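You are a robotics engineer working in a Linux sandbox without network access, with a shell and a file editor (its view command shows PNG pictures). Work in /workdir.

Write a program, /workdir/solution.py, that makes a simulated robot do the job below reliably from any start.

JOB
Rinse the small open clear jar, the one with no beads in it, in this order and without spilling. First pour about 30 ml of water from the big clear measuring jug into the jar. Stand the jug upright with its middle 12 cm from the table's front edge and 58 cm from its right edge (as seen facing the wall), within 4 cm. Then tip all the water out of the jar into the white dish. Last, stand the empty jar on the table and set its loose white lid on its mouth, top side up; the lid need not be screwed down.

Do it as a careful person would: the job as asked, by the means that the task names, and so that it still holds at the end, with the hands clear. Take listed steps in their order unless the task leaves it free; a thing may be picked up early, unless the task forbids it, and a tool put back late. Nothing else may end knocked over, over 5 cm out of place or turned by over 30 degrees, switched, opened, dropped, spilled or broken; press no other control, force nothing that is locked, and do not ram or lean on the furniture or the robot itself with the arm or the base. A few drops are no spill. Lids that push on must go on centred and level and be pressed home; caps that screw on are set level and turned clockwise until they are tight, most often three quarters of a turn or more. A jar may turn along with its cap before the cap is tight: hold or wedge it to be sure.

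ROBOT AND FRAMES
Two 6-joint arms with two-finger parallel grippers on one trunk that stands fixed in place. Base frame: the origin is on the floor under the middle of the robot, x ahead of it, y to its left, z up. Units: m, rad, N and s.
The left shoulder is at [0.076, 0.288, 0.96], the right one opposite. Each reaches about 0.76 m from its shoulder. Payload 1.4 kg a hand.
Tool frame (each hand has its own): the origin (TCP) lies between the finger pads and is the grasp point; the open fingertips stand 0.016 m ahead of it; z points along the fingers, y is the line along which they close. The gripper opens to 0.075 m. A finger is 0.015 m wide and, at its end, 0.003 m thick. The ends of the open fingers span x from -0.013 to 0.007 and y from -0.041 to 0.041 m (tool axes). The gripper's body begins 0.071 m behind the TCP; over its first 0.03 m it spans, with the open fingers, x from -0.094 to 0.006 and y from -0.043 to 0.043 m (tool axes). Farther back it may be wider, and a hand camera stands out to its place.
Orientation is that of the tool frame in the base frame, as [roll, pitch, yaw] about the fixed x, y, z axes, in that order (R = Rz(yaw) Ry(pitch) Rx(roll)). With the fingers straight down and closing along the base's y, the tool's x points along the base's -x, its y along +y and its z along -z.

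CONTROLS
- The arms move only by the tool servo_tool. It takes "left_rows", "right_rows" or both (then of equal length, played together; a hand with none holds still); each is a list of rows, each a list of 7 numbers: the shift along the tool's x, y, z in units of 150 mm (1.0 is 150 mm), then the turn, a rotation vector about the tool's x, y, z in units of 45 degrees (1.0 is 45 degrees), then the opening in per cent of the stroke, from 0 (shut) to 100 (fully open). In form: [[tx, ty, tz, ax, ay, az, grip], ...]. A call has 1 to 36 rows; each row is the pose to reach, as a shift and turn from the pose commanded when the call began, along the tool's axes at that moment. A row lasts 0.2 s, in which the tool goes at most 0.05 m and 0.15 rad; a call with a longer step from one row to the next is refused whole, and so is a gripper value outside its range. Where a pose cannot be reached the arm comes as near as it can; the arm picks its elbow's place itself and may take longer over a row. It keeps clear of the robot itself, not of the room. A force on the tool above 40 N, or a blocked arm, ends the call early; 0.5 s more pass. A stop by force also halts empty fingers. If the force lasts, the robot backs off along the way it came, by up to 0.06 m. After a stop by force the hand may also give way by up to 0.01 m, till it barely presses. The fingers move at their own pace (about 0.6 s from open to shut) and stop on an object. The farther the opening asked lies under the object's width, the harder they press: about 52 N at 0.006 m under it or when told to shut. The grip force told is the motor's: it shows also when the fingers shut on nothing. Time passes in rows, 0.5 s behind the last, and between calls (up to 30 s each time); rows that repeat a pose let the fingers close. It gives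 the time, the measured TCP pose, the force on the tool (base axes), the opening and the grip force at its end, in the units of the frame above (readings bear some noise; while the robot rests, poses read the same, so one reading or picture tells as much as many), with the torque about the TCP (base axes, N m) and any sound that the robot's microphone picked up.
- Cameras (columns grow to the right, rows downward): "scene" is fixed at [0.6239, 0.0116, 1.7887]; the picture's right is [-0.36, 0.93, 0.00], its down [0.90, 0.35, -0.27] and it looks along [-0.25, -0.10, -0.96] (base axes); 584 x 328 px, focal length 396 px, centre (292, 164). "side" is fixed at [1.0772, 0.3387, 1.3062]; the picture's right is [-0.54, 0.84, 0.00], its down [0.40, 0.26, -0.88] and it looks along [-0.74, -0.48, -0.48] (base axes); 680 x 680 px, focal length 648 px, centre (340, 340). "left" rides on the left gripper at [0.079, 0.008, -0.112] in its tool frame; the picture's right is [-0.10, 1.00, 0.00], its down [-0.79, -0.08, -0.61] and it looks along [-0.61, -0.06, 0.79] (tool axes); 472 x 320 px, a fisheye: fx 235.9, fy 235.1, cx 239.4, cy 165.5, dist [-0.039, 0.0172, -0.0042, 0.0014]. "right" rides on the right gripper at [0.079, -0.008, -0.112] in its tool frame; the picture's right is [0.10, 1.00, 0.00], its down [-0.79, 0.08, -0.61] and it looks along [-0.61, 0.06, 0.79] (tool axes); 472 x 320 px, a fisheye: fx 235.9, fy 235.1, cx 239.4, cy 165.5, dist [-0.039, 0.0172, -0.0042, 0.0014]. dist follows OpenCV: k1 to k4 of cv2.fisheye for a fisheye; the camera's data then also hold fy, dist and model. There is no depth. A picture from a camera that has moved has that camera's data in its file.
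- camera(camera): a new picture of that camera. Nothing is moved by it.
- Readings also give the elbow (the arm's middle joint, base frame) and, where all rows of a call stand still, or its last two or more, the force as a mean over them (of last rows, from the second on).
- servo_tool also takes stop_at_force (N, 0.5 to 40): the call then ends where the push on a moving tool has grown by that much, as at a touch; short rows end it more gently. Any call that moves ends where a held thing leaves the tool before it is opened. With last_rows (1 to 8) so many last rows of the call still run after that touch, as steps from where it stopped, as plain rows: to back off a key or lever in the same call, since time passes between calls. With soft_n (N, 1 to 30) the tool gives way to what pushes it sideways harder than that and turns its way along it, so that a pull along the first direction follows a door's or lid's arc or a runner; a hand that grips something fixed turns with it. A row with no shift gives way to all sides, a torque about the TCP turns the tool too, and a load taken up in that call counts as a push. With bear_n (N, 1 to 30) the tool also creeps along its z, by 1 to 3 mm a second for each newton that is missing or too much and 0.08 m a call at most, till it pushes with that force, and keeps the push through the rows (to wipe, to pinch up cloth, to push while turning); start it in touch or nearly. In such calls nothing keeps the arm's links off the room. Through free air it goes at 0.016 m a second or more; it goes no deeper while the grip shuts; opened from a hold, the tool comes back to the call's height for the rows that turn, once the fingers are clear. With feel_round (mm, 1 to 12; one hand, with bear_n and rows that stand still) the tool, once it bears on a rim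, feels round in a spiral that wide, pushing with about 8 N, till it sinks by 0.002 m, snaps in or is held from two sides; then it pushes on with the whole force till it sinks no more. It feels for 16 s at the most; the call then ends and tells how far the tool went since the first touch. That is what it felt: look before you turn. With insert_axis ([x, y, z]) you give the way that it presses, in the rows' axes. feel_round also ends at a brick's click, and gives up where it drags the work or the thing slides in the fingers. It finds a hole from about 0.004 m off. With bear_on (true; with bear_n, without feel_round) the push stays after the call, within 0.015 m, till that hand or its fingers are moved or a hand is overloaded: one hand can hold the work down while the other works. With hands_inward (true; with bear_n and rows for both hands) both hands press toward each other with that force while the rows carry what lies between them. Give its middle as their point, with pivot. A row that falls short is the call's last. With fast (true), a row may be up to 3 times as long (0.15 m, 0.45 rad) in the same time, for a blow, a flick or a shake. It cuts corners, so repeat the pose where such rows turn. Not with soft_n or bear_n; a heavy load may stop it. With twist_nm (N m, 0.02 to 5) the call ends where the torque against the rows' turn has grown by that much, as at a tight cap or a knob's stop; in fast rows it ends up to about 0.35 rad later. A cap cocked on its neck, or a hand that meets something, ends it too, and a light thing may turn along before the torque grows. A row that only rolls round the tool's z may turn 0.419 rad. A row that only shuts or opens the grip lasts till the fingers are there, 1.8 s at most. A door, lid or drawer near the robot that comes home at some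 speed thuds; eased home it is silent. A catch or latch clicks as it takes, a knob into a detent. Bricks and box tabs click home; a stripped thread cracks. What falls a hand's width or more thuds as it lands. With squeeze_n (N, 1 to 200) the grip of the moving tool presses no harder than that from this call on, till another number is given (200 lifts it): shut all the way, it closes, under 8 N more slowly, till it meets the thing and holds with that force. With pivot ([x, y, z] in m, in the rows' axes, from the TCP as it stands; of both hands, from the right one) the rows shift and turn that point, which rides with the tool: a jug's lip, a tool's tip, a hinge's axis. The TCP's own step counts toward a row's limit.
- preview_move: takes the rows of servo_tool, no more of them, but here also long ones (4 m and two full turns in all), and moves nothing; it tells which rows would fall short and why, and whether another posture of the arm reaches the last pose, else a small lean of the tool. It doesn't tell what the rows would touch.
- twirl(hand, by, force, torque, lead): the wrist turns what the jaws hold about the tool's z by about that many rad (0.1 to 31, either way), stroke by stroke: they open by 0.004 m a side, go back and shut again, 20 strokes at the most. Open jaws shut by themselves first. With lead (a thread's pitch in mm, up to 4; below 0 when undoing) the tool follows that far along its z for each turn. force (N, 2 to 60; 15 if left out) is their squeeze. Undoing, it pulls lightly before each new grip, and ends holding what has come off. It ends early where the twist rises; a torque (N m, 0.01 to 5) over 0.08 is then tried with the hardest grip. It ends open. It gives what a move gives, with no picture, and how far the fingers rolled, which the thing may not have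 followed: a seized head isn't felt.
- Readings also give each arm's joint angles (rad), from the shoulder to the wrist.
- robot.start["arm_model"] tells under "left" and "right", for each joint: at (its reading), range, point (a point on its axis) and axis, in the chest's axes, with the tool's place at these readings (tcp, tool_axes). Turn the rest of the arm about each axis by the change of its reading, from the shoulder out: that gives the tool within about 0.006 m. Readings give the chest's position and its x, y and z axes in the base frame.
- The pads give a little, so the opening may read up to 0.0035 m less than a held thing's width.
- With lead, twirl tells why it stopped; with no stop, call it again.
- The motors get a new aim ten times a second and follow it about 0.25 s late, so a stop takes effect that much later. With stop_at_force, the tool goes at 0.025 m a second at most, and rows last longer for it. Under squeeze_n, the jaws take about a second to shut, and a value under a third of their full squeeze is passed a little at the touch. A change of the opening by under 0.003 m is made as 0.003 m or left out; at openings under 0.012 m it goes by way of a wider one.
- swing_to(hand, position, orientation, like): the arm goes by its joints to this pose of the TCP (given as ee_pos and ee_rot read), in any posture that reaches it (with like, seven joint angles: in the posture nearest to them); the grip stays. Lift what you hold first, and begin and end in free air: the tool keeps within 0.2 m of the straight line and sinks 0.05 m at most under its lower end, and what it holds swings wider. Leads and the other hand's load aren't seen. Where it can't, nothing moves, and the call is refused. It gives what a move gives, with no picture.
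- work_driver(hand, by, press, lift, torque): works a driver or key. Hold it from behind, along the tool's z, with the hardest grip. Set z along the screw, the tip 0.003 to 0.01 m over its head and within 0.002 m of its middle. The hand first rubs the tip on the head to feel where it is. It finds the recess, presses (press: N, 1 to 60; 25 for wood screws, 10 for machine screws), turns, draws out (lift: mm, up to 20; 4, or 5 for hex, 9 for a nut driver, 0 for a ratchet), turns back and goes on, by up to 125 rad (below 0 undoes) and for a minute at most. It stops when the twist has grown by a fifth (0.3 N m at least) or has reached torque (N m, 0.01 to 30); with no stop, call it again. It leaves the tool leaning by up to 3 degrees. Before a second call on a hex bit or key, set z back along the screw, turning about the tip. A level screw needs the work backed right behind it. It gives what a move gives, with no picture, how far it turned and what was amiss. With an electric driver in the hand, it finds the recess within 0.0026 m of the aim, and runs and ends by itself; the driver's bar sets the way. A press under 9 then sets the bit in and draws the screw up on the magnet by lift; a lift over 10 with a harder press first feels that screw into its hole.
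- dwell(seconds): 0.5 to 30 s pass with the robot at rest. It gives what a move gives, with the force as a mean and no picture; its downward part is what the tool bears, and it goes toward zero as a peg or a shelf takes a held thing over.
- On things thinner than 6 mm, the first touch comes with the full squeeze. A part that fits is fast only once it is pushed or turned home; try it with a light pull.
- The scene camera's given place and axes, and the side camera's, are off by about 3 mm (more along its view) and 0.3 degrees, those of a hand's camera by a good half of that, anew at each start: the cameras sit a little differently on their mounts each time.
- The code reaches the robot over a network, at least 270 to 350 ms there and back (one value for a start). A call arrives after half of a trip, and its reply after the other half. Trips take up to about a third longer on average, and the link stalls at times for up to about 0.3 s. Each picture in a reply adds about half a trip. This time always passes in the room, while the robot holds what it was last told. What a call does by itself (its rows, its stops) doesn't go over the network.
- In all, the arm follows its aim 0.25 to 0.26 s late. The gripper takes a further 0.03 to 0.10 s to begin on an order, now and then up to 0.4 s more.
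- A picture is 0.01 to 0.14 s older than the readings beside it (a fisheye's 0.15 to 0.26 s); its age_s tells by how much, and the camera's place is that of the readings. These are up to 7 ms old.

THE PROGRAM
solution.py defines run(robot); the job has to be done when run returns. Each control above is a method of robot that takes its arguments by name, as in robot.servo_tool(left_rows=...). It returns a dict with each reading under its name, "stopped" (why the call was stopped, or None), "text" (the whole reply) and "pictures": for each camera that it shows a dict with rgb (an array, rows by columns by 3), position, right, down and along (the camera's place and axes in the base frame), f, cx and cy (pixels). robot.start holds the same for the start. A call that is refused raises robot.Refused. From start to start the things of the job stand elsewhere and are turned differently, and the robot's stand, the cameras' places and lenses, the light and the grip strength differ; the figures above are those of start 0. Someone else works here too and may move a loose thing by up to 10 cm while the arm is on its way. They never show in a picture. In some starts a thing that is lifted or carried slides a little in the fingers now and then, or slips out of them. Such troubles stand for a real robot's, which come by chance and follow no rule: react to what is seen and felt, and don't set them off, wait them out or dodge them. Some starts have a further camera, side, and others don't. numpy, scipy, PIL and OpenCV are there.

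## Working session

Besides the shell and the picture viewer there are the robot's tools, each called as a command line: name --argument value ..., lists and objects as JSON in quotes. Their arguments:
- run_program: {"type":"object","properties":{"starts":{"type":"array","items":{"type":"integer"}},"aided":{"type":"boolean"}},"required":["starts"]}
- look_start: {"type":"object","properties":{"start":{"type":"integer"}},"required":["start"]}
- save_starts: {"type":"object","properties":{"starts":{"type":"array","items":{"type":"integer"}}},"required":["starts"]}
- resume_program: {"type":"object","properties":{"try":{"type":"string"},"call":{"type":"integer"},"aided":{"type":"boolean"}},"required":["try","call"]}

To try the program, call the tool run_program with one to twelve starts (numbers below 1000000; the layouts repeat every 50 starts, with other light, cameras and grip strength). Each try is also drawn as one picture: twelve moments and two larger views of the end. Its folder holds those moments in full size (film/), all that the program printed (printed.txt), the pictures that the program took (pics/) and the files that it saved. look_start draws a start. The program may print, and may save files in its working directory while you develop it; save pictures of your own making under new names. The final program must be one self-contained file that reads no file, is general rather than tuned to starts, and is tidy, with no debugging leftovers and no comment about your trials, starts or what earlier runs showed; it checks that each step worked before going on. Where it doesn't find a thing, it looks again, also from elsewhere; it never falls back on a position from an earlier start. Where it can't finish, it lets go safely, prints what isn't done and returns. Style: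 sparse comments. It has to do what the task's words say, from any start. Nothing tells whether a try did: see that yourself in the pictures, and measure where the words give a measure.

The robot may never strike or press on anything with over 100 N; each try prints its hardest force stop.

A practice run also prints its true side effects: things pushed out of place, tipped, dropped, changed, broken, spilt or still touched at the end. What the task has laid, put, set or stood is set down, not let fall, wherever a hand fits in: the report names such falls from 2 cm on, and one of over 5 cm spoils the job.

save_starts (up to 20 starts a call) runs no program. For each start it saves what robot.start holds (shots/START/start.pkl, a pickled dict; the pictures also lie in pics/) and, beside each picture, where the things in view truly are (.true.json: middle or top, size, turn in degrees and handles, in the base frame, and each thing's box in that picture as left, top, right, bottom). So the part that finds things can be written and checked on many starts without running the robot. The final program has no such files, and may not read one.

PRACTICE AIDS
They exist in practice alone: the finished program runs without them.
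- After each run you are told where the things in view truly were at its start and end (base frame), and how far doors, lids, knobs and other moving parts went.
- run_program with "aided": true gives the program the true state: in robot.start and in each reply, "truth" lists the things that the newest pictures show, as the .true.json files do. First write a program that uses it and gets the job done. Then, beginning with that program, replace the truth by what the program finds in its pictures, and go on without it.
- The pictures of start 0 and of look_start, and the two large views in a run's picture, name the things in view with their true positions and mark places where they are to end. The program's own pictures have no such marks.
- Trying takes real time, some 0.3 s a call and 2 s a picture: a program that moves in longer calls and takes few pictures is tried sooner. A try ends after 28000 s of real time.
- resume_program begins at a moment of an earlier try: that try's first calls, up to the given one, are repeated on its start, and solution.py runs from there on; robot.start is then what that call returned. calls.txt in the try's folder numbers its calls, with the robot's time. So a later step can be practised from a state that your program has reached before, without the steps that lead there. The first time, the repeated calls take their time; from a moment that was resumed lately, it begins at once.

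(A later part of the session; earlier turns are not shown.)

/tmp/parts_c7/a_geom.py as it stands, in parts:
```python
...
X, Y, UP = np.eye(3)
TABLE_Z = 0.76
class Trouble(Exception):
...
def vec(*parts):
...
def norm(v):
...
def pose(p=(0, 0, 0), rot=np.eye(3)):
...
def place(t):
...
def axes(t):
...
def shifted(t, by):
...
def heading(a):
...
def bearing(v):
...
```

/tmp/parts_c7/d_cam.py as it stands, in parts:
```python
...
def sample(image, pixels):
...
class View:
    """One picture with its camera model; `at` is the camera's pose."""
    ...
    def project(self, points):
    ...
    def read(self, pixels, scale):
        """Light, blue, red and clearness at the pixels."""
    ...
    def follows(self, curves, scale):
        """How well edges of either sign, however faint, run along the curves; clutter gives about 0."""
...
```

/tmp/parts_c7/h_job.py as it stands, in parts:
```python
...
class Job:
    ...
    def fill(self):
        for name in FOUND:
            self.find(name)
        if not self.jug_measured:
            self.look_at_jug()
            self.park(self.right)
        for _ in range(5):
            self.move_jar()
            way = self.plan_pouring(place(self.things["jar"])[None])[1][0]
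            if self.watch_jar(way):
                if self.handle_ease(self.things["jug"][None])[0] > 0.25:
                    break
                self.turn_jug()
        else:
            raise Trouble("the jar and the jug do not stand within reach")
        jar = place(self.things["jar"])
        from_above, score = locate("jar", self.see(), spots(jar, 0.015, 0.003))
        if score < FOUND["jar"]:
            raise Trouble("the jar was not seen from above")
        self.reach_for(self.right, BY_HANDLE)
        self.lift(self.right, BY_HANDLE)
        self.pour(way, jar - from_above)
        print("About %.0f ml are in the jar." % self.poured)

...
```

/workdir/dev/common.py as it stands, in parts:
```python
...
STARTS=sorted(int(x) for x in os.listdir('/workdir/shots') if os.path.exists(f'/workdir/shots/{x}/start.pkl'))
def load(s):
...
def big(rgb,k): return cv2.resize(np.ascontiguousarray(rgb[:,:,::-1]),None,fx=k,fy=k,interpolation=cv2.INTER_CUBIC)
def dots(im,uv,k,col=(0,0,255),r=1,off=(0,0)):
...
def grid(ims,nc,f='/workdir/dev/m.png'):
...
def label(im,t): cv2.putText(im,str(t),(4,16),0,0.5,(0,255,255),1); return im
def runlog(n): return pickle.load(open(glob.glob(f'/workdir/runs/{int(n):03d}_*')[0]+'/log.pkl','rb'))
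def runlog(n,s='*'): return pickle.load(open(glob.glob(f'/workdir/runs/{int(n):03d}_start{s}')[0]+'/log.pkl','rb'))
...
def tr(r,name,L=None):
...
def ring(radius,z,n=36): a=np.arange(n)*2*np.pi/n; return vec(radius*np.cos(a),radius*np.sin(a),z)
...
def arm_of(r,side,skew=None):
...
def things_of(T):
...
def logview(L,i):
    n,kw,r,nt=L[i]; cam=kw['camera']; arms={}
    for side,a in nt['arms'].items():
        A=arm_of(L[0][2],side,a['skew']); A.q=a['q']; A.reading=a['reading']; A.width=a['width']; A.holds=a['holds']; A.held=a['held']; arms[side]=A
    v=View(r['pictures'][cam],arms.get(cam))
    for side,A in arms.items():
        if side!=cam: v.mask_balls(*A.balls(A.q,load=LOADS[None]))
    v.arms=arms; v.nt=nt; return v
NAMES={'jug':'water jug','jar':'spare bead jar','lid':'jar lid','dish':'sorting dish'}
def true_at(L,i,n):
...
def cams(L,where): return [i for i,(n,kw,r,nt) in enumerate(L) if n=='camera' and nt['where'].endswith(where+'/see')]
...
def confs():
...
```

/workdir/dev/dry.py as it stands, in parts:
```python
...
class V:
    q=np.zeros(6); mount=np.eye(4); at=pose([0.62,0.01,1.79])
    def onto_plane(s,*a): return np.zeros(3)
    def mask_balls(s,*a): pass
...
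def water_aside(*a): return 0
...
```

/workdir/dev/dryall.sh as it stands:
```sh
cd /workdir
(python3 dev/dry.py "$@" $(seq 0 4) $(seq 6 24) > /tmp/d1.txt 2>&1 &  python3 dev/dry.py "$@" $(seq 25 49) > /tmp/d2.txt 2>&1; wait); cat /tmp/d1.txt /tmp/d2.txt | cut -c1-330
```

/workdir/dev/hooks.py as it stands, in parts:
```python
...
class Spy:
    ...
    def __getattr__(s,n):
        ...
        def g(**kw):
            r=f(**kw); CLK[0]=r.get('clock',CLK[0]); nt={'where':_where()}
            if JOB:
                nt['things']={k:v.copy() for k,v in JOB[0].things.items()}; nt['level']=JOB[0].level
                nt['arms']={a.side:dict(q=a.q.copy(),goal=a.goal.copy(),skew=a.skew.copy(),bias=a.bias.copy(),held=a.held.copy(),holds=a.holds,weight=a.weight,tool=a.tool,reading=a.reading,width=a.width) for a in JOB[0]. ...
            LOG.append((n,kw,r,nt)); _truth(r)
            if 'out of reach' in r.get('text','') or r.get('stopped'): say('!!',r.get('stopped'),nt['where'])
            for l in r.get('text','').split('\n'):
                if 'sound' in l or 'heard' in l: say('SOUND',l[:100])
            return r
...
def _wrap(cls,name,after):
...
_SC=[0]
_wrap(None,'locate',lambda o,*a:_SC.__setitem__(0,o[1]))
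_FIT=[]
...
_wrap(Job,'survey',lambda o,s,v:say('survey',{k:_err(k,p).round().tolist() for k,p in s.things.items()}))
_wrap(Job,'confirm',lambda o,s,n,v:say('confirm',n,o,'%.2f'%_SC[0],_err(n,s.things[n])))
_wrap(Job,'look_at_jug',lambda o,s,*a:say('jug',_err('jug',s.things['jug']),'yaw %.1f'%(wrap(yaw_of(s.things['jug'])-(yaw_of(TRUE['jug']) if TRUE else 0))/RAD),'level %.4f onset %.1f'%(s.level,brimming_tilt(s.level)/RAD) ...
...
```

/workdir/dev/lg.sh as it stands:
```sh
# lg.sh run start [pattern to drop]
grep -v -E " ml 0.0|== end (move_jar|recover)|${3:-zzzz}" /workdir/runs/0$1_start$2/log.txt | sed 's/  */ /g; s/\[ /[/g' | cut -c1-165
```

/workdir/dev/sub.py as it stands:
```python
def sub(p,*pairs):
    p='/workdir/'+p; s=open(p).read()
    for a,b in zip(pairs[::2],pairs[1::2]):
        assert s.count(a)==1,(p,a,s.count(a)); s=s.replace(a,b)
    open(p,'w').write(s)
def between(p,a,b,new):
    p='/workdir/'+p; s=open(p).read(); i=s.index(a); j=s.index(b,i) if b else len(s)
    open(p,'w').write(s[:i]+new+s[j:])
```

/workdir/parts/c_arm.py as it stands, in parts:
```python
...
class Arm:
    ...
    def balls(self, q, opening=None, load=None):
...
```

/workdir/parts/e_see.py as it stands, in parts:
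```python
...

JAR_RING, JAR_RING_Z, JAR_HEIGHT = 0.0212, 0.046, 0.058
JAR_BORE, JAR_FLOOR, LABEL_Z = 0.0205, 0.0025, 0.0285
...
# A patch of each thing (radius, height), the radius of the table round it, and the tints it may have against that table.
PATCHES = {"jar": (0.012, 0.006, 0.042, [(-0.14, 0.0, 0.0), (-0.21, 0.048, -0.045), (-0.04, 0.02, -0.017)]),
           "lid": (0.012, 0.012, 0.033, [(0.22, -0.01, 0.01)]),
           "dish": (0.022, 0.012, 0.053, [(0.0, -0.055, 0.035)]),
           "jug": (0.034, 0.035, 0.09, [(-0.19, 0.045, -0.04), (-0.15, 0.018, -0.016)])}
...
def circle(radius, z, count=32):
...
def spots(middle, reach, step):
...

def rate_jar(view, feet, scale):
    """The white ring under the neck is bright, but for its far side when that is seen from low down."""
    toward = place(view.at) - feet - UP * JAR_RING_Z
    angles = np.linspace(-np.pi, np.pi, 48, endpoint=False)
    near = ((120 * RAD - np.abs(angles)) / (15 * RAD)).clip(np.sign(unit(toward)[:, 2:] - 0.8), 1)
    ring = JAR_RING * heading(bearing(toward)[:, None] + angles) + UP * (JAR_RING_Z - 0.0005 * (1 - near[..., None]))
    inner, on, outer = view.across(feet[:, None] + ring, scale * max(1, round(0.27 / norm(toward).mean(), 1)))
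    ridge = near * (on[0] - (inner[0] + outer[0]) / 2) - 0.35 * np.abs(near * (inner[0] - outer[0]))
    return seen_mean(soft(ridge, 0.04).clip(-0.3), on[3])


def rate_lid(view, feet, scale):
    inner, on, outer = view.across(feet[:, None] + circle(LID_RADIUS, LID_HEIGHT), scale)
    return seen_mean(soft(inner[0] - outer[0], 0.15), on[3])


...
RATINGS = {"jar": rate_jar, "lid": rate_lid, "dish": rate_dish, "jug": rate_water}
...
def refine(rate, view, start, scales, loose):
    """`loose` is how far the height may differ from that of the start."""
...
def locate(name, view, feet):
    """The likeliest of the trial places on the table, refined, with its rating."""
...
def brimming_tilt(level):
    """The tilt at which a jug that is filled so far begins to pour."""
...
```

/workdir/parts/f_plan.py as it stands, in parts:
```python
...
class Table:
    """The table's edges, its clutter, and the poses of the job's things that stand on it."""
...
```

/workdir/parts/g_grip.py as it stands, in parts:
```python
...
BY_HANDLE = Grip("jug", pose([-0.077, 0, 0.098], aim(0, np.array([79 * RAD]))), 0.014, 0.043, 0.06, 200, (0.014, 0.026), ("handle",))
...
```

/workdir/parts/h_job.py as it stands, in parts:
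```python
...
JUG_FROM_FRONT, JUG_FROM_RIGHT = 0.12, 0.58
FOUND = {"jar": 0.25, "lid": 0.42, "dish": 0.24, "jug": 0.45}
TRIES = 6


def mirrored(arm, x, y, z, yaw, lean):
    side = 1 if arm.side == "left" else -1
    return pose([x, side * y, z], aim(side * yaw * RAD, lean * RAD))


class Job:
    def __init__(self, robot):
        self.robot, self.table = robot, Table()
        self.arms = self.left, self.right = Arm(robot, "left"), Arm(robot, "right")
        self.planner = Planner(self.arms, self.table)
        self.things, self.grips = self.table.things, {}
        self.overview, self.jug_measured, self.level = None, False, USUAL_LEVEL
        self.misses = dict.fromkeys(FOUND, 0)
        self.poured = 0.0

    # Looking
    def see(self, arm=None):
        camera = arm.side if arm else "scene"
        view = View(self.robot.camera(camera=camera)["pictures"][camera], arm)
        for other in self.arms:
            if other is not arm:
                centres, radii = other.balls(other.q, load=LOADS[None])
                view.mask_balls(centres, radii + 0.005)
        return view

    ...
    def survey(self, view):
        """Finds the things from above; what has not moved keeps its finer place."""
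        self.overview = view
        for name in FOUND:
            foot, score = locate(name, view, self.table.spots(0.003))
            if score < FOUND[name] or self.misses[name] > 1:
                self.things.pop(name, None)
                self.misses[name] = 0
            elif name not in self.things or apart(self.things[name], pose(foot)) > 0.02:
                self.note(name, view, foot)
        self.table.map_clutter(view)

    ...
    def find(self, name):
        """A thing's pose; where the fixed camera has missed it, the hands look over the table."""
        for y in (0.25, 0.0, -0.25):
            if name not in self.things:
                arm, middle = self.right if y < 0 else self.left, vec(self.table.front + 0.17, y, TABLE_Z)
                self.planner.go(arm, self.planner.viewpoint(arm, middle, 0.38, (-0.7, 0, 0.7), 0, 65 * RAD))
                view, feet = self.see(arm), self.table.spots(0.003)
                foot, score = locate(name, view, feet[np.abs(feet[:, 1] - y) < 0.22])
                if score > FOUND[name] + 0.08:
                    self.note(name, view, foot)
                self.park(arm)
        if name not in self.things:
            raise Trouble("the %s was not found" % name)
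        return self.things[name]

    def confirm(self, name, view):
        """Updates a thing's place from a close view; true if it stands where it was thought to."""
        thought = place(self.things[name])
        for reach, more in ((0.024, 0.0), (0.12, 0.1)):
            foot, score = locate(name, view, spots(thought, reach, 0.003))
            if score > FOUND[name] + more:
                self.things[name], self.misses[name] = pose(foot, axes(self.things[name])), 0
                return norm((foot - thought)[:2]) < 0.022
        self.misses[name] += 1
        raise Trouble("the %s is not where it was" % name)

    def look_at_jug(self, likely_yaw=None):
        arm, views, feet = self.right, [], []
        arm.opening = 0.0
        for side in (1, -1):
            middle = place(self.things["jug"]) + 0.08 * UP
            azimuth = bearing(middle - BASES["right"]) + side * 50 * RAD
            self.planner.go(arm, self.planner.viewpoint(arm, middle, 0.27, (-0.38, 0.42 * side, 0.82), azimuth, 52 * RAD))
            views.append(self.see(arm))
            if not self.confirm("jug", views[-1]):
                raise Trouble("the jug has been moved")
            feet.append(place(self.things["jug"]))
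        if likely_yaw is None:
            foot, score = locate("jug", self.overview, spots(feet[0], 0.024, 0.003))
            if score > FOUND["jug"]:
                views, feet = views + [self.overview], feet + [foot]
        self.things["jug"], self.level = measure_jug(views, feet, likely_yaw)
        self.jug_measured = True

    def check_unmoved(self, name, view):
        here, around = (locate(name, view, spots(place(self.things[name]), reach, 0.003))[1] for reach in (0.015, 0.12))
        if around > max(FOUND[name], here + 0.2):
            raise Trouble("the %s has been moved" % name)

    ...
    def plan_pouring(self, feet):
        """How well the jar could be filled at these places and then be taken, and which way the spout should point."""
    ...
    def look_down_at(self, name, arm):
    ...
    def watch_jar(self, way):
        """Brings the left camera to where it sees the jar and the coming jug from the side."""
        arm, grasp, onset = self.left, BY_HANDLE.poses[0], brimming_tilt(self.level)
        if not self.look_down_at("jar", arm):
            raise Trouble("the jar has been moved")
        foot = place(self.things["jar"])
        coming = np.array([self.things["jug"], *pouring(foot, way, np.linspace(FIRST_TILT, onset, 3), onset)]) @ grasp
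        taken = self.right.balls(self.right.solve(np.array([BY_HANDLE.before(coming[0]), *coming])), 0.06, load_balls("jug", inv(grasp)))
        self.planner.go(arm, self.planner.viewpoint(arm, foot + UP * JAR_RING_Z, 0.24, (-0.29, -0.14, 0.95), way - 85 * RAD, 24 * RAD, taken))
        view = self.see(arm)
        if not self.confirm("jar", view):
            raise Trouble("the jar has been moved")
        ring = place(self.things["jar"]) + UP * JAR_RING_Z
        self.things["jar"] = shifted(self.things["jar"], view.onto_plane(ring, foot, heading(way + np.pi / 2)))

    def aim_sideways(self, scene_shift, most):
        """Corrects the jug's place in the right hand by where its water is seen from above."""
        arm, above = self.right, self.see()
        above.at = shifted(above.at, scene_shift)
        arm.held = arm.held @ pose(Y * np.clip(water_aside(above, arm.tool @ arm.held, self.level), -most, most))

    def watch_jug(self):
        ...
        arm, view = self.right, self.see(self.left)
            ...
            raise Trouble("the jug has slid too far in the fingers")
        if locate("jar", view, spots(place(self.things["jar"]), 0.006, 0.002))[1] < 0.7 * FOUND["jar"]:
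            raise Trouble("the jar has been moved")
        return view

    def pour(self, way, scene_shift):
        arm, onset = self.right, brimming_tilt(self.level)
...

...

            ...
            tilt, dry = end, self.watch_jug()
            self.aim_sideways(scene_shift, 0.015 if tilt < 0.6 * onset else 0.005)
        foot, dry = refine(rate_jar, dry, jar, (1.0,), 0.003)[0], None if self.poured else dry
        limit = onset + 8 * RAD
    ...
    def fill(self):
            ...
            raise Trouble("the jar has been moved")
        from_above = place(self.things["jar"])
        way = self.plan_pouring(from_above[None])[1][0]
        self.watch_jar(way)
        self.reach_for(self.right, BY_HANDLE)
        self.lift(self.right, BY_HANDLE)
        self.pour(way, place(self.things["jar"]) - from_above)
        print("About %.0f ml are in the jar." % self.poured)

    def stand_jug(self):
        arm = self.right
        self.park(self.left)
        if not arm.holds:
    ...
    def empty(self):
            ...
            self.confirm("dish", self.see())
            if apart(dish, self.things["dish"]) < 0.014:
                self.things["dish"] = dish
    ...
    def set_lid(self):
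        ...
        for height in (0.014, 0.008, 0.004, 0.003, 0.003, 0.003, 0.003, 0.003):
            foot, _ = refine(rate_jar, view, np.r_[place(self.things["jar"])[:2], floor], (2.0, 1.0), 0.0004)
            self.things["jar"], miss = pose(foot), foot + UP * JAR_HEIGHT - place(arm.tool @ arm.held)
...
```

```bash
cd /workdir; cat > /tmp/e.py <<'P'
exec(open('dev/sub.py').read())
sub('parts/e_see.py',
'''def rate_jar(view, feet, scale):
    """The white ring under the neck is bright, but for its far side when that is seen from low down."""''',
'''def rate_ring(view, feet, scale):
    """The white ring under the jar's neck is bright, but for its far side when that is seen from low down."""''',
'''def rate_lid(view, feet, scale):''',
'''def rate_jar(view, feet, scale):
    """From close by, the jar's faint outline counts as well as its ring."""
    if view.dist is None:
        return rate_ring(view, feet, scale)
    toward = (place(view.at) - feet)[:, None]
    facing, half = bearing(toward), np.arccos((JAR_RADIUS / norm(toward[..., :2])).clip(0, 1))
    base = JAR_RADIUS * heading(facing + np.linspace(-1.4, 1.4, 16)) + 0.001 * UP
    sides = JAR_RADIUS * heading(facing + np.array([half, -half])) + np.linspace(0.004, 0.042, 10)[:, None] * UP
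    edges = view.follows(feet[:, None] + base, 2.0).mean(-1) + view.follows(feet[:, None] + sides, 2.0).mean((0, 2))
    return 0.6 * rate_ring(view, feet, scale) + 0.4 * edges


def rate_lid(view, feet, scale):''',
'JAR_RING, JAR_RING_Z, JAR_HEIGHT = 0.0212, 0.046, 0.058','JAR_RADIUS, JAR_HEIGHT, JAR_RING, JAR_RING_Z = 0.0222, 0.058, 0.0212, 0.046',
'(-0.04, 0.02, -0.017)]),','(-0.04, 0.02, -0.017), (-0.15, -0.035, 0.02)]),')
sub('parts/h_job.py','refine(rate_jar, dry,','refine(rate_ring, dry,','refine(rate_jar, view,','refine(rate_ring, view,')
P
python3 /tmp/e.py; cat > /tmp/t.py <<'P'
exec(open('dev/common.py').read())
R={}
for d in confs():
    v,n=d['v'],d['name']
    if n!='jar': continue
    f,here=locate(n,v,spots(d['true'],0.024,0.003))
    feet=spots(d['true'],0.12,0.003); feet=feet[norm(feet-d['true'])>(0.09 if n=='jug' else 0.05)]
    g,other=locate(n,v,feet)
    if norm(g-d['true'])<0.02: other=0
    r=refine(rate_ring,v,f*[1,1,0]+UP*TABLE_Z+(f[2]-TABLE_Z)*UP,(1.,),.004)[0]
    R.setdefault((n,d['cam']=='scene'),[]).append((here,other,norm((f-d['true'])[:2])*1e3,norm(f-r)*1e3,d['run'],d['s'],d['i'],d['where'].split('/')[-2])); v.blurred={}
for k,r in R.items():
    a=np.array([x[:4] for x in r]); print(k,len(r),'here pct',np.percentile(a[:,0],[0,5,25,50]).round(2),'other',np.percentile(a[:,1],[50,90,100]).round(2),'err',np.percentile(a[:,2],[50,90,100]).round(1),'vs ring',np.percentile(a[:,3],[50,90,100]).round(1))
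    for x in sorted(r,key=lambda x:x[0]-x[1])[:6]: print('    %.2f %.2f %.1f %.1f'%x[:4],x[4:])
P
python3 /tmp/t.py; ls dev
```

```text
('jar', False) 148 here pct [0.32 0.41 0.49 0.54] other [0.2  0.29 0.36] err [ 5.4 10.3 14.5] vs ring [ 1.   5.  12.5]
    0.35 0.23 11.7 10.2 (25, 1, 96, 'reach_for')
    0.39 0.27 2.5 2.6 (24, 1, 95, 'reach_for')
    0.45 0.30 7.4 9.2 (30, 16, 129, 'reach_for')
    0.40 0.25 2.6 0.6 (24, 0, 142, 'see_past_load')
    0.48 0.31 12.5 8.5 (28, 9, 186, 'reach_for')
    0.35 0.18 14.2 11.9 (30, 13, 123, 'reach_for')
('jar', True) 18 here pct [0.26 0.43 0.54 0.58] other [0.07 0.1  0.12] err [ 5.  10.2 12.4] vs ring [0.3 1.  1.3]
    0.26 0.05 7.5 0.6 (30, 14, 20, 'fill')
    0.46 0.06 5.5 0.3 (30, 15, 19, 'fill')
    0.48 0.07 2.3 1.2 (30, 11, 82, 'fill')
    0.48 0.07 3.7 0.0 (28, 6, 46, 'fill')
    0.58 0.12 10.4 0.4 (28, 8, 37, 'fill')
    0.56 0.10 4.7 0.3 (26, 3, 38, 'fill')
align.py
base0.py
cam.py
cap.py
common.py
conf.py
crop.py
data.py
dbg.py
dry.py
dryall.sh
dumpview.py
fake.py
hooks.py
kin.py
lg.sh
m.png
m1.png
m2.png
manh.py
mk.sh
mont.py
mp.py
p1.py
p2.py
p3.py
p4.py
p5.py
p6.py
p7.py
p8.py
p9.py
pud.py
replay.py
slip1.py
sub.py
summ.py
t.py
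t1.py
t2.py
```

```bash
cd /workdir; cat > /tmp/t.py <<'P'
exec(open('dev/common.py').read())
R={}
for d in confs():
    v,n=d['v'],d['name']
    if n!='jar' or d['cam']=='scene': continue
    feet=spots(d['true']*[1,1,0]+UP*d['thought'][2],0.024,0.003); way=heading(bearing(d['true']-place(v.at))); o=[]
    for rate,RR in((rate_ring,0.0222),(rate_jar,0.0222),(rate_jar,0.0216)):
        RATINGS['jar']=rate; JAR_RADIUS=RR; f,sc=locate(n,v,feet); o+=[(f-d['true'])@way*1e3,(f-d['true'])[2]*1e3,sc]
    w=d['where'].split('/'); R.setdefault((w[-2],'wet' if w[0]=='empty' and w[-2]=='reach_for' else ''),[]).append(o); v.blurred={}
np.set_printoptions(precision=2)
for k,r in R.items():
    r=np.array(r); print(k,len(r),'\n   mean',r.mean(0),'\n   std ',r.std(0))
P
python3 /tmp/t.py
```

```text
('reach_for', '') 17 
   mean [3.11 0.88 0.51 2.89 1.05 0.52 2.27 1.49 0.51] 
   std  [2.44 1.21 0.06 2.47 1.01 0.04 2.68 0.96 0.04]
('look_down_at', '') 34 
   mean [2.62 0.84 0.49 2.4  1.15 0.53 2.13 1.51 0.52] 
   std  [2.99 1.86 0.06 2.97 1.58 0.05 2.92 1.61 0.05]
('watch_jar', '') 31 
   mean [4.84 1.21 0.5  4.51 1.33 0.59 3.75 1.69 0.59] 
   std  [3.71 2.46 0.06 3.66 2.12 0.06 3.65 2.23 0.06]
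('reach_for', 'wet') 22 
   mean [2.27 2.45 0.47 6.87 0.78 0.48 5.5  1.27 0.49] 
   std  [4.53 2.34 0.1  4.23 1.68 0.09 3.9  1.65 0.08]
('empty', '') 21 
   mean [3.13 1.05 0.58 4.02 0.75 0.62 2.73 1.16 0.62] 
   std  [3.59 1.63 0.08 3.67 1.58 0.08 3.71 1.62 0.08]
('see_past_load', '') 5 
   mean [2.1  0.48 0.51 0.91 1.87 0.52 0.62 2.25 0.49] 
   std  [0.3  1.76 0.07 0.39 1.54 0.06 0.44 1.41 0.05]
('set_lid', '') 7 
   mean [ 3.21 -0.42  0.48  2.36  0.7   0.51  1.78  1.44  0.49] 
   std  [2.33 0.36 0.05 2.02 0.76 0.05 2.2  0.69 0.03]
('see_held_lid', '') 11 
   mean [ 3.31 -1.94  0.41  2.14 -0.5   0.47  1.71 -0.02  0.44] 
   std  [3.18 2.78 0.06 3.19 2.69 0.03 3.3  2.87 0.03]
```

```bash
cd /workdir; sed -i 's/JAR_RING_Z = 0.0222, 0.058/JAR_RING_Z = 0.0216, 0.058/' parts/e_see.py; cat > /tmp/t.py <<'P'
exec(open('dev/common.py').read())
R={}; rg=np.random.default_rng(1)
for d in confs():
    v,n=d['v'],d['name']
    f,here=locate(n,v,spots(d['true'],0.024,0.003)); o=[]
    for k in range(3):
        p=d['true']+heading(rg.uniform(0,7))*rg.uniform(0.04,0.1); g,sc=locate(n,v,spots(p,0.024,0.003))
        if norm(g-f)>0.01: o.append(sc)
    r=R.setdefault((n,d['cam']=='scene'),([],[])); r[0].append(here); r[1].extend(o); v.blurred={}
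for k,(a,b) in R.items(): print(k,len(a),'here',np.percentile(a,[0,2,10,50]).round(2),'absent',np.percentile(b,[50,90,98,100]).round(2))
P
python3 /tmp/t.py; cat > /tmp/t2.py <<'P'
exec(open('dev/common.py').read())
R={}
for s in STARTS:
    d,T=load(s); v=View(d['pictures']['scene']); tb=T['work table']['top']; t=Table(); t.front=tb[0]-.4
    for side in('left','right'):
        A=arm_of(d,side); v.mask_balls(*A.balls(A.q))
    for n,nm in NAMES.items():
        if nm not in T: continue
        p=place(things_of(T)[n]); 
        if sample(v.clear,v.project(p+circle(.03,.03))).min()<1: continue
        feet=t.spots(.003); f,sc=locate(n,v,feet); g,o=locate(n,v,feet[norm(feet-p)>.05])
        R.setdefault(n,[]).append((sc if norm((f-p)[:2])<.02 else -1,o if norm(g-p)>.025 else 0,s))
for n,r in R.items():
    r=np.array(r); print(n,len(r),np.sort(r[:,0])[:5].round(2),r[np.argsort(r[:,0])[:3],2],np.sort(r[:,1])[-4:].round(2))
P
python3 /tmp/t2.py
```

```text
('jug', False) 119 here [0.32 0.44 0.52 0.59] absent [0.16 0.23 0.28 0.33]
('jar', False) 148 here [0.31 0.38 0.42 0.53] absent [0.07 0.19 0.29 0.35]
('jug', True) 22 here [0.56 0.57 0.57 0.68] absent [0.17 0.3  0.43 0.43]
('dish', False) 22 here [0.58 0.59 0.62 0.64] absent [0.03 0.06 0.08 0.08]
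('dish', True) 21 here [0.33 0.34 0.37 0.56] absent [0.05 0.07 0.1  0.19]
('lid', False) 22 here [0.66 0.66 0.66 0.68] absent [0.05 0.11 0.17 0.22]
('jar', True) 18 here [0.26 0.33 0.47 0.58] absent [0.03 0.08 0.08 0.11]
jug 47 [0.53 0.53 0.53 0.54 0.54] [21. 42. 14.] [0.43 0.44 0.46 0.46]
jar 48 [-1. -1. -1. -1. -1.] [14. 15. 24.] [0.54 0.56 0.56 0.62]
lid 48 [0.62 0.63 0.64 0.64 0.65] [ 6.  2. 34.] [0.48 0.5  0.54 0.64]
dish 49 [0.21 0.25 0.26 0.32 0.32] [ 9. 46. 41.] [0.21 0.22 0.26 0.3 ]
```

```bash
cd /workdir; cat > /tmp/t2.py <<'P'
exec(open('dev/common.py').read())
for mode in (3,4):
  R={}; keep=list(PATCHES['jar'][3]); PATCHES['jar'][3][:]=keep[:mode]
  for s in STARTS:
    d,T=load(s); v=View(d['pictures']['scene']); tb=T['work table']['top']; t=Table(); t.front=tb[0]-.4
    for side in('left','right'):
        A=arm_of(d,side); v.mask_balls(*A.balls(A.q))
    for n,nm in NAMES.items():
        if nm not in T or (mode==4 and n!='jar'): continue
        p=place(things_of(T)[n]); 
        if sample(v.clear,v.project(p+circle(.03,.03))).min()<1: continue
        feet=t.spots(.003); f,sc=locate(n,v,spots(p,.02,.003)); g,o=locate(n,v,feet[norm(feet-p)>.05])
        near=min(((norm(np.array(x.get('centre',[9,9,9]))[:2]-g[:2]),k) for k,x in T.items() if k!='dishes'))
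        R.setdefault(n,[]).append((round(sc,2),round(o,2) if norm(g-p)>.025 else 0,s,near[1] if near[0]<.04 else g[:2].round(2)))
  PATCHES['jar'][3][:]=keep
  for n,r in R.items(): print(mode,n,len(r),sorted(r,key=lambda x:x[0]-x[1])[:5],'min',sorted(x[0] for x in r)[:4])
P
python3 /tmp/t2.py
```

```text
3 jug 47 [(0.57, 0.46, 33, array([ 0.51, -0.36])), (0.58, 0.44, 2, array([0.64, 0.29])), (0.54, 0.4, 10, array([ 0.69, -0.48])), (0.53, 0.39, 14, array([0.68, 0.38])), (0.54, 0.39, 32, array([ 0.45, -0.33]))] min [0.53, 0.53, 0.53, 0.54]
3 jar 48 [(0.39, 0.62, 17, array([0.36, 0.39])), (0.23, 0.44, 14, array([0.4 , 0.26])), (0.39, 0.5, 15, array([0.37, 0.18])), (0.31, 0.4, 45, array([0.41, 0.41])), (0.41, 0.47, 24, array([0.51, 0.45]))] min [0.23, 0.3, 0.31, 0.33]
3 lid 48 [(0.69, 0.64, 44, array([ 0.47, -0.41])), (0.65, 0.5, 41, array([ 0.5 , -0.27])), (0.64, 0.48, 36, array([ 0.32, -0.47])), (0.71, 0.54, 48, array([ 0.79, -0.33])), (0.65, 0.47, 19, 'spare bead jar')] min [0.62, 0.63, 0.64, 0.64]
3 dish 49 [(0.21, 0.18, 9, array([0.81, 0.48])), (0.32, 0.26, 47, array([0.71, 0.46])), (0.26, 0.16, 41, array([ 0.39, -0.21])), (0.25, 0.14, 46, array([ 0.61, -0.1 ])), (0.4, 0.2, 14, array([ 0.55, -0.28]))] min [0.21, 0.25, 0.26, 0.32]
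4 jar 48 [(0.39, 0.62, 17, array([0.36, 0.39])), (0.23, 0.44, 14, array([0.4 , 0.26])), (0.39, 0.5, 15, array([0.37, 0.18])), (0.31, 0.4, 45, array([0.41, 0.41])), (0.41, 0.47, 24, array([0.51, 0.45]))] min [0.23, 0.3, 0.31, 0.33]
```

```bash
cd /workdir; cat > /tmp/t2.py <<'P'
exec(open('dev/common.py').read())
ims=[]
for s,n,p in((17,'jar',(.36,.39)),(14,'jar',(.4,.26)),(15,'jar',(.37,.18)),(45,'jar',(.41,.41)),(24,'jar',(.51,.45)),(44,'lid',(.47,-.41))):
    d,T=load(s); v=View(d['pictures']['scene'])
    for side in('left','right'):
        A=arm_of(d,side); v.mask_balls(*A.balls(A.q))
    g,o=locate(n,v,spots(vec(*p,.76),.015,.003)); im=big(v.rgb*(0.6+0.4*v.clear[...,None]).astype('f4'),3).clip(0,255).astype('u1'); uv=v.project(g+UP*.04)*3
    dots(im,v.project(g+circle(.0212,.046,12)),3,(0,0,255),1); u0,v0=int(max(0,uv[0]-100)),int(max(0,uv[1]-100)); ims.append(label(im[v0:v0+200,u0:u0+200].copy(),'%d %.2f'%(s,o)))
grid(ims,6)
P
python3 /tmp/t2.py
```

```text
(no output)
```

View /workdir/dev/m.png

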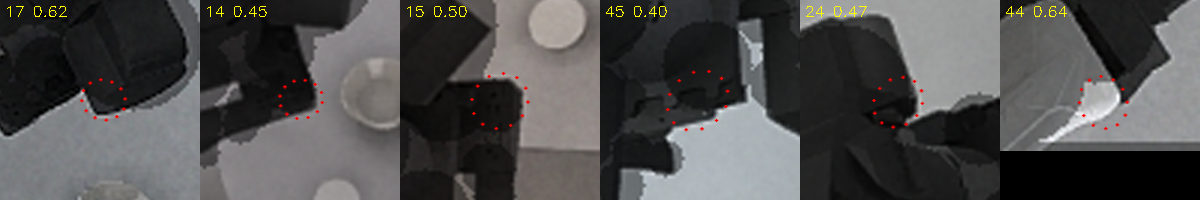

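```bash
cd /workdir; cat > dev/surv.py <<'P'
exec(open('dev/common.py').read())
R={}; done=set()
for d in sorted(glob.glob('runs/0*'))[::-1]:
    run=int(d[5:8]); s=int(d.split('start')[1])
    if run<24 or not os.path.exists(d+'/log.txt') or s in done: continue
    L=pickle.load(open(d+'/log.pkl','rb'))
    if 'truth' not in L[0][2] or L[0][0]!='start' or len(L)<16 or L[14][0]!='camera': continue
    done.add(s); v=logview(L,14); t=Table(); t.front=tr(L[0][2],'work table')['top'][0]-.4
    for n in NAMES:
        p=place(true_at(L,14,n)); feet=t.spots(.003); f,sc=locate(n,v,spots(p,.02,.003)); g,o=locate(n,v,feet[norm(feet-p)>.05])
        R.setdefault(n,[]).append((round(sc,2),round(o,2) if norm(g-p)>.025 else 0,s))
for n,r in R.items(): print(n,len(r),sorted(r,key=lambda x:x[0]-x[1])[:4],'min',sorted(x[0] for x in r)[:4],'max other',sorted(x[1] for x in r)[-4:])
P
python3 dev/surv.py; bash dev/lg.sh 30 12 | sed -n '/reach jug/,/end empty/p' | cut -c1-140; bash dev/lg.sh 30 11 | sed -n '/^206/,$p' | cut -c1-140 | grep -v held
```

```text
jug 13 [(0.57, 0.37, 14), (0.57, 0.35, 16), (0.63, 0.35, 8), (0.61, 0.31, 4)] min [0.57, 0.57, 0.61, 0.61] max other [0.35, 0.36, 0.37, 0.42]
jar 13 [(0.0, 0.29, 12), (0.0, 0.25, 3), (0.0, 0.22, 9), (0.37, 0.28, 4)] min [0.0, 0.0, 0.0, 0.26] max other [0.25, 0.28, 0.29, 0.36]
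lid 13 [(0.0, 0.31, 3), (0.0, 0.26, 12), (0.0, 0.26, 9), (0.7, 0.42, 17)] min [0.0, 0.0, 0.0, 0.63] max other [0.33, 0.34, 0.34, 0.42]
dish 13 [(0.0, 0.17, 12), (0.0, 0.13, 3), (0.0, 0.12, 9), (0.38, 0.13, 6)] min [0.0, 0.0, 0.0, 0.38] max other [0.15, 0.16, 0.17, 0.17]
23 t63 reach jug track [0. 0.7 -0.7]
26 t69 lift jug right w 0.0045 weight 6.0 track [0. 0.5 1.6]
32 t88 set_down [517.7 -300.1 756.9]
34 t91 confirm jug True 0.61 [2.5 1.8 -0.6]
36 t95 confirm jug True 0.53 [0.1 0.7 0.1]
36 t95 jug [-0.7 2.6 -2.6] yaw -1.2 level 0.0408 onset 60.3
36 t95 == end turn_jug
38 t101 confirm jar True 0.61 [7.7 9.5 -0.1]
40 t108 confirm jar True 0.42 [-0.8 -7.8 1.2]
42 t112 confirm jar True 0.50 [2.6 -8.3 2.2]
42 t112 watch_jar [-0.4 -7. 3.6]
45 t122 reach jug track [-0.7 1.1 -1.2]
48 t128 lift jug right w 0.0195 weight 6.4 track [1.7 0.9 2.8]
52 t143 watch_jug [0.44, 0.76, 0.7, 0.74] tilt 23.8 true 22.6 lip err [-3.9 -4.3 7.9] true lip-jar [-33. -7.2 134.9]
53 t143 aside -3.0
55 t149 watch_jug [0.92, 0.92, 0.9, 0.92] tilt 33.5 true 31.3 lip err [1. -6.5 5.1] true lip-jar [-16.4 3.8 124.3]
56 t149 aside -1.0
58 t154 watch_jug [0.78, 0.77, 0.78, 0.76] tilt 50.7 true 48.5 lip err [1.8 -6.5 3.2] true lip-jar [-8.3 2.3 88.6]
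59 t154 aside 2.0
61 t158 watch_jug [0.91, 0.91, 0.9, 0.89] tilt 56.6 true 54.4 lip err [0.2 -6.5 4.1] true lip-jar [-3.5 0.9 77.3]
62 t158 aside 0.0
94 t184 ml 10.9 tilt 63.4 goal 63.5 true 61.1 [-0.4 -0.6 68.8]
96 t186 ml 13.9 tilt 63.4 goal 63.5 true 61.1 [-0.4 -0.6 68.8]
98 t188 ml 14.5 tilt 63.4 goal 63.6 true 61.7 [-0.9 -0.6 67.7]
100 t190 ml 17.5 tilt 64.0 goal 63.9 true 62.0 [-0.1 -0.2 68.2]
102 t191 ml 23.4 tilt 64.0 goal 64.1 true 62.0 [-0.1 -0.2 68.2]
105 t195 ml 28.4 tilt 59.2 goal 59.1 true 57.3 [-0.9 -5.8 71.8]
106 t202 == end fill
114 t225 set_down [477.1 -152.4 760. ]
117 t234 confirm jug False 0.70 [12.6 6.8 0.3]
117 t234 TROUBLE in stand_jug : the jug does not stand at its place
118 t234 survey {'jar': [-0.0, -7.0, 4.0], 'lid': [8.0, 10.0, -0.0], 'dish': [7.0, 10.0, -1.0], 'jug': [13.0, 7.0, 0.0]}
120 t242 confirm jug True 0.55 [-1.5 1.4 -0.6]
122 t246 confirm jug True 0.60 [-1.3 2.6 -4.1]
122 t246 jug [-3.1 1.4 -0.7] yaw 0.3 level 0.0370 onset 61.4
123 t253 == end stand_jug
125 t258 confirm dish True 0.65 [1.3 -5.2 -0.1]
127 t262 confirm jar True 0.54 [-2.4 -6.6 4. ]
128 t266 reach jar track [-0.6 0.5 -0.4]
130 t271 lift jar left w 0.0442 weight 0.0 track [-2.1 1. -6.4]
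133 t285 confirm dish True 0.59 [7.3 10.1 -0.1]
135 t287 confirm dish True 0.49 [7.4 9.8 -0.2]
143 t318 set_down [430. 200. 760.]
144 t318 confirm jar True 0.59 [2.6 -1.3 0.6]
144 t318 == end empty
207 t492 TROUBLE in set_lid : the left arm stopped: it lost the lid
211 t501 survey {'jug': [1.0, -1.0, 0.0], 'jar': [-2.0, 6.0, 0.0], 'lid': [-0.0, -3.0, -0.0]}
213 t508 confirm lid True 0.69 [-3.5 -0.8 1.1]
214 t512 reach lid track [0.8 0.5 1.2]
215 t512 lid_seen [0.74] [-3.5 -1.4 -0. ] tilt 0.0 z -0.1 like 0.99 ('true', array([-43., -52., 0.]), 0)
217 t517 lift lid left w 0.0437 weight 0.0 track [-2.1 2.5 -3. ]
219 t522 lid_seen [0.52] [-2.3 -3. 1.2] tilt 1.6 z 86.0 like 0.04 ('true', array([-1., 5., 85.]), 0)
219 t522 confirm jar True 0.38 [0.9 -0.7 -4.1]
221 t525 lid_seen [0.56] [-3.1 -0.3 1. ] tilt 2.0 z 75.2 like 0.05 ('true', array([2., 2., 74.]), 0)
223 t527 lid_seen [0.5] [-3.1 0.1 1.3] tilt 2.1 z 64.3 like 0.09 ('true', array([2., 1., 63.]), 0)
225 t529 lid_seen [0.56] [-2.7 0.5 1.8] tilt 2.0 z 60.8 like 0.07 ('true', array([1., 1., 59.]), 0)
227 t531 lid_seen [0.56] [-2.3 0.7 1.2] tilt 1.7 z 60.3 like 0.08 ('true', array([1., 1., 59.]), 0)
229 t533 lid_seen [0.55] [-2.2 0.1 0.8] tilt 1.5 z 61.0 like 0.07 ('true', array([2., 0., 60.]), 0)
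233 t541 set_lid jar [-0.7 0. -0. ]
234 t541 lid_seen [0.72] [-2. 1.6 -0.2] tilt 8.4 z 54.9 like 1.00 ('true', array([3., -1., 55.]), 11)
240 t555 lid_seen [0.68] [-1.2 0.4 1.5] tilt 1.5 z 53.6 like 0.80 ('true', array([0., 0., 52.]), 0)
241 t560 == end cap
```

```bash
cd /workdir; cat > /tmp/t.py <<'P'
exec(open('dev/common.py').read())
L=runlog(30,12); ims=[]
for i,n in((105,'jar'),(127,'jar'),(144,'jar'),(146,'dish'),(150,'dish')):
    while L[i][0]!='camera': i+=1
    v=logview(L,i); ims.append(label(big(v.rgb,1),i))
for f in sorted(glob.glob('runs/030_start12/film/*'))[-3:]: print(f)
grid(ims,3)
for i in range(135,143):
    t=tr(L[i][2],'spare bead jar'); print(i,L[i][0],L[i][3]['where'],t and (np.array(t['centre'])-place(true_at(L,i,'dish')),t['tilt']))
P
python3 /tmp/t.py
```

```text
runs/030_start12/film/09_269s.png
runs/030_start12/film/10_308s.png
runs/030_start12/film/11_362s.png
135 camera empty/see (array([-0.031 , -0.069 ,  0.0385]), 1)
136 servo_tool empty (array([ 0.    , -0.018 ,  0.0825]), 32)
137 servo_tool empty (array([0.007 , 0.    , 0.0815]), 116)
138 dwell empty (array([0.007 , 0.    , 0.0815]), 116)
139 servo_tool empty (array([ 0.    , -0.018 ,  0.0915]), 30)
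140 servo_tool empty/stand_jar/set_down (array([-0.116 ,  0.005 ,  0.0465]), 1)
141 servo_tool empty/stand_jar/set_down (array([-0.117 ,  0.007 ,  0.0285]), 1)
142 servo_tool empty/stand_jar/set_down/let_go (array([-0.117 ,  0.007 ,  0.0285]), 0)
```

View /workdir/dev/m.png

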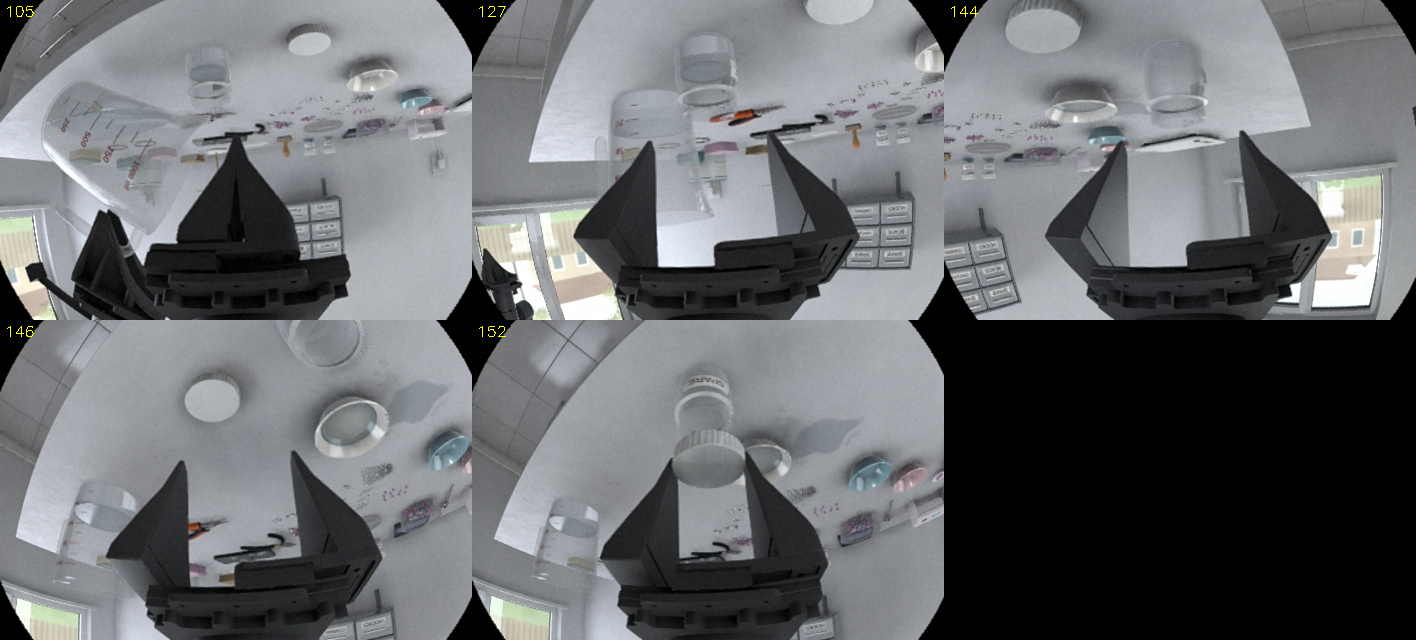

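```bash
cd /workdir; cat > /tmp/t.py <<'P'
import glob,re,numpy as np
np.set_printoptions(precision=0,suppress=True)
for d in sorted(glob.glob('runs/02[68]*')+glob.glob('runs/030*')):
    T=open(d+'/log.txt').read().split('\n'); v=lambda l:np.array([float(x) for x in re.findall(r'-?\d+\.?\d*',l[l.index('['):])])[:2]
    wj=[i for i,l in enumerate(T) if 'watch_jar [' in l]; ds=[l for l in T if 'confirm dish' in l]; sv=[l for l in T if 'survey' in l]
    if not wj or len(ds)<2: continue
    i=wj[-1]; sc,down,side=v(T[i-3]),v(T[i-2]),v(T[i])
    sd=np.array(eval(sv[0][sv[0].index('{'):]).get('dish',[np.nan]*3))[:2]
    print(d[5:],'jar side-scene',side-sc,'down-scene',down-sc,' dish hand-scene',v(ds[0])-v(ds[1]),'scene now-survey',v(ds[1])-sd, 'hand err',v(ds[0]))
P
python3 /tmp/t.py
```

```text
026_start0 jar side-scene [ 4. -8.] down-scene [ 5. -8.]  dish hand-scene [ 3. -5.] scene now-survey [ 0. -1.] hand err [-1. -1.]
026_start2 jar side-scene [ -6. -12.] down-scene [ -6. -12.]  dish hand-scene [-6. -7.] scene now-survey [-0. -1.] hand err [-0. -3.]
026_start3 jar side-scene [-4. -9.] down-scene [-4. -6.]  dish hand-scene [-3. -4.] scene now-survey [-1. -0.] hand err [-6.  0.]
026_start4 jar side-scene [ 2. -6.] down-scene [ 4. -5.]  dish hand-scene [ 5. -1.] scene now-survey [ 0. -0.] hand err [ 3. -2.]
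028_start3 jar side-scene [-4. -9.] down-scene [-4. -6.]  dish hand-scene [-3. -4.] scene now-survey [-1. -1.] hand err [-6.  0.]
028_start6 jar side-scene [ 1. -8.] down-scene [ 2. -8.]  dish hand-scene [ 1. -3.] scene now-survey [ 0. -2.] hand err [-1. -2.]
028_start7 jar side-scene [ 3. -8.] down-scene [ 5. -7.]  dish hand-scene [ 4. -1.] scene now-survey [-0. -0.] hand err [ 3. -2.]
028_start8 jar side-scene [2. 8.] down-scene [3. 8.]  dish hand-scene [3. 7.] scene now-survey [1. 0.] hand err [-3. -0.]
028_start9 jar side-scene [ 3. -9.] down-scene [ 4. -7.]  dish hand-scene [ 7. -5.] scene now-survey [ 0. -0.] hand err [ 1. -2.]
030_start11 jar side-scene [-1.  0.] down-scene [-1.  2.]  dish hand-scene [-1.  5.] scene now-survey [-0. -0.] hand err [-2.  2.]
030_start12 jar side-scene [ -8. -16.] down-scene [ -8. -17.]  dish hand-scene [ -6. -15.] scene now-survey [0. 0.] hand err [ 1. -5.]
030_start13 jar side-scene [-5. -0.] down-scene [-4.  0.]  dish hand-scene [-3.  4.] scene now-survey [-0. -0.] hand err [ 1. -3.]
030_start14 jar side-scene [  4. -12.] down-scene [  4. -12.]  dish hand-scene [ 5. -7.] scene now-survey [-0. -0.] hand err [ 1. -2.]
030_start15 jar side-scene [ 3. -6.] down-scene [ 4. -3.]  dish hand-scene [ 7. -1.] scene now-survey [-1. -1.] hand err [-1. -2.]
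030_start16 jar side-scene [8. 2.] down-scene [ 8. -1.]  dish hand-scene [7. 7.] scene now-survey [0. 1.] hand err [6. 4.]
030_start17 jar side-scene [ 8. -4.] down-scene [ 8. -5.]  dish hand-scene [1. 1.] scene now-survey [1. 0.] hand err [-1.  1.]
```

```bash
cd /workdir; cat > /tmp/e.py <<'P'
exec(open('dev/sub.py').read())
sub('parts/h_job.py',
'''FOUND = {"jar": 0.25, "lid": 0.42, "dish": 0.24, "jug": 0.45}
TRIES = 6

''','''TRIES = 6

# The least ratings at which a thing counts as seen, by the fixed camera and by a hand's.
FOUND = {"jar": (0.2, 0.3), "lid": (0.5, 0.42), "dish": (0.2, 0.3), "jug": (0.45, 0.37)}


def least(name, view):
    return FOUND[name][view.dist is not None]

''',
'''        self.poured = 0.0
''','''        self.scene_shift, self.poured = np.zeros(3), 0.0
''',
'''        for other in self.arms:
            if other is not arm:
                centres, radii = other''','''        if not arm:
            view.at = shifted(view.at, self.scene_shift)
        for other in self.arms:
            if other is not arm:
                centres, radii = other''',
'if score < FOUND[name] or self.misses','if score < least(name, view) or self.misses',
'if score > FOUND[name] + 0.08:','if score > least(name, view) + 0.08:',
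'''        for reach, more in ((0.024, 0.0), (0.12, 0.1)):
            foot, score = locate(name, view, spots(thought, reach, 0.003))
            if score > FOUND[name] + more:
                self.things[name], self.misses[name] = pose(foot, axes(self.things[name])), 0
                return norm((foot - thought)[:2]) < 0.022
        self.misses[name] += 1
        raise Trouble("the %s is not where it was" % name)
''','''        (foot, score), (elsewhere, rival) = (locate(name, view, spots(thought, reach, 0.003)) for reach in (0.024, 0.12))
        if rival > max(score + 0.04, least(name, view)) + 0.08:
            foot = elsewhere
        elif score < least(name, view):
            self.misses[name] += 1
            raise Trouble("the %s is not where it was" % name)
        self.things[name], self.misses[name] = pose(foot, axes(self.things[name])), 0
        return norm((foot - thought)[:2]) < 0.022
''',
'if score > FOUND["jug"]:','if score > least("jug", self.overview):',
'if around > max(FOUND[name], here + 0.2):','if around > max(least(name, view), here + 0.2):',
'''        arm, grasp, onset = self.left, BY_HANDLE.poses[0], brimming_tilt(self.level)
        if not self.look_down_at("jar", arm):
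            raise Trouble("the jar has been moved")
        foot = place(self.things["jar"])
''','''        arm, grasp, onset = self.left, BY_HANDLE.poses[0], brimming_tilt(self.level)
        from_above = place(self.things["jar"])
        stayed, foot = self.look_down_at("jar", arm), place(self.things["jar"])
        if not stayed:
            # A small difference may also lie in the cameras.
            self.scene_shift += 0.4 * (foot - from_above) * (norm(foot - from_above) < 0.035)
            raise Trouble("the jar has been moved")
''',
'''heading(way + np.pi / 2)))

    def aim_sideways(self, scene_shift, most):''','''heading(way + np.pi / 2)))
        self.scene_shift += place(self.things["jar"]) - from_above

    def aim_sideways(self, most):''',
'''        arm, above = self.right, self.see()
        above.at = shifted(above.at, scene_shift)
        arm.held = arm.held @ pose(Y * np.clip(water_aside(above, arm.tool''','''        arm = self.right
        arm.held = arm.held @ pose(Y * np.clip(water_aside(self.see(), arm.tool''',
'[1] < 0.7 * FOUND["jar"]:','[1] < 0.7 * least("jar", view):',
'def pour(self, way, scene_shift):','def pour(self, way):',
'self.aim_sideways(scene_shift, 0.015','self.aim_sideways(0.015',
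'''        from_above = place(self.things["jar"])
        way = self.plan_pouring(from_above[None])[1][0]
''','''        way = self.plan_pouring(place(self.things["jar"])[None])[1][0]
''',
'self.pour(way, place(self.things["jar"]) - from_above)','self.pour(way)',
'self.things["dish"]) < 0.014:','self.things["dish"]) < 0.012:')
sub('dev/dry.py','at=pose([0.62,0.01,1.79])','at=pose([0.62,0.01,1.79]); dist=None')
sub('dev/hooks.py',"nt['level']=JOB[0].level","nt['level']=JOB[0].level; nt['shift']=JOB[0].scene_shift.copy()",
"_wrap(None,'locate',lambda o,*a:_SC.__setitem__(0,o[1]))","_wrap(None,'locate',lambda o,*a:_SC.append(o[1]))",
"'%.2f'%_SC[0]","'%.2f/%.2f'%tuple(_SC[-2:])")
sub('dev/common.py',"    v.arms=arms;","    if cam=='scene': v.at=shifted(v.at,nt.get('shift',0))\n    v.arms=arms;")
P
python3 /tmp/e.py; cat > /tmp/t.py <<'P'
exec(open('dev/common.py').read())
for run,s in ((28,3),(28,6),(28,7),(28,8),(28,9),(28,10),(30,11),(30,12),(30,13),(30,14),(30,15),(30,16),(30,17)):
    L=runlog(run,s); o=[]
    for i in cams(L,'watch_jug')[:4]:
        v=logview(L,i); p=place(v.nt['things']['jar']); o.append('%.2f/%.2f'%(locate('jar',v,spots(p,.006,.002))[1],max(locate('jar',v,spots(p+heading(a)*.06,.006,.002))[1] for a in (0,2,4))))
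    print(s,*o,end=' | ')
P
python3 /tmp/t.py
```

```text
3 0.43/0.21 0.45/0.16 0.43/0.11 0.45/0.16 | 6 0.63/0.13 0.64/0.22 0.62/0.15 0.58/0.15 | 7 0.48/0.08 0.48/0.09 0.44/0.08 0.45/0.09 | 8 0.64/0.21 0.62/0.03 0.58/0.05 0.56/0.04 | 9 0.51/0.15 0.41/0.08 0.40/0.05 0.42/0.20 | 10 0.57/0.18 0.54/0.19 0.56/0.22 0.52/0.19 | 11 0.54/0.09 0.50/0.07 0.53/0.09 0.51/0.07 | 12 0.45/0.03 0.43/0.04 0.41/0.03 0.42/0.04 | 13 0.63/0.23 0.63/0.23 0.63/0.23 0.61/0.22 | 14 0.56/0.21 0.51/0.15 0.54/0.15 0.54/0.14 | 15 0.44/0.18 0.47/0.22 0.46/0.20 0.42/0.21 | 16 0.36/0.19 0.37/0.18 0.36/0.16 0.34/0.18 | 17 0.54/0.09 0.53/0.12 0.52/0.11 0.51/0.10 | 
```

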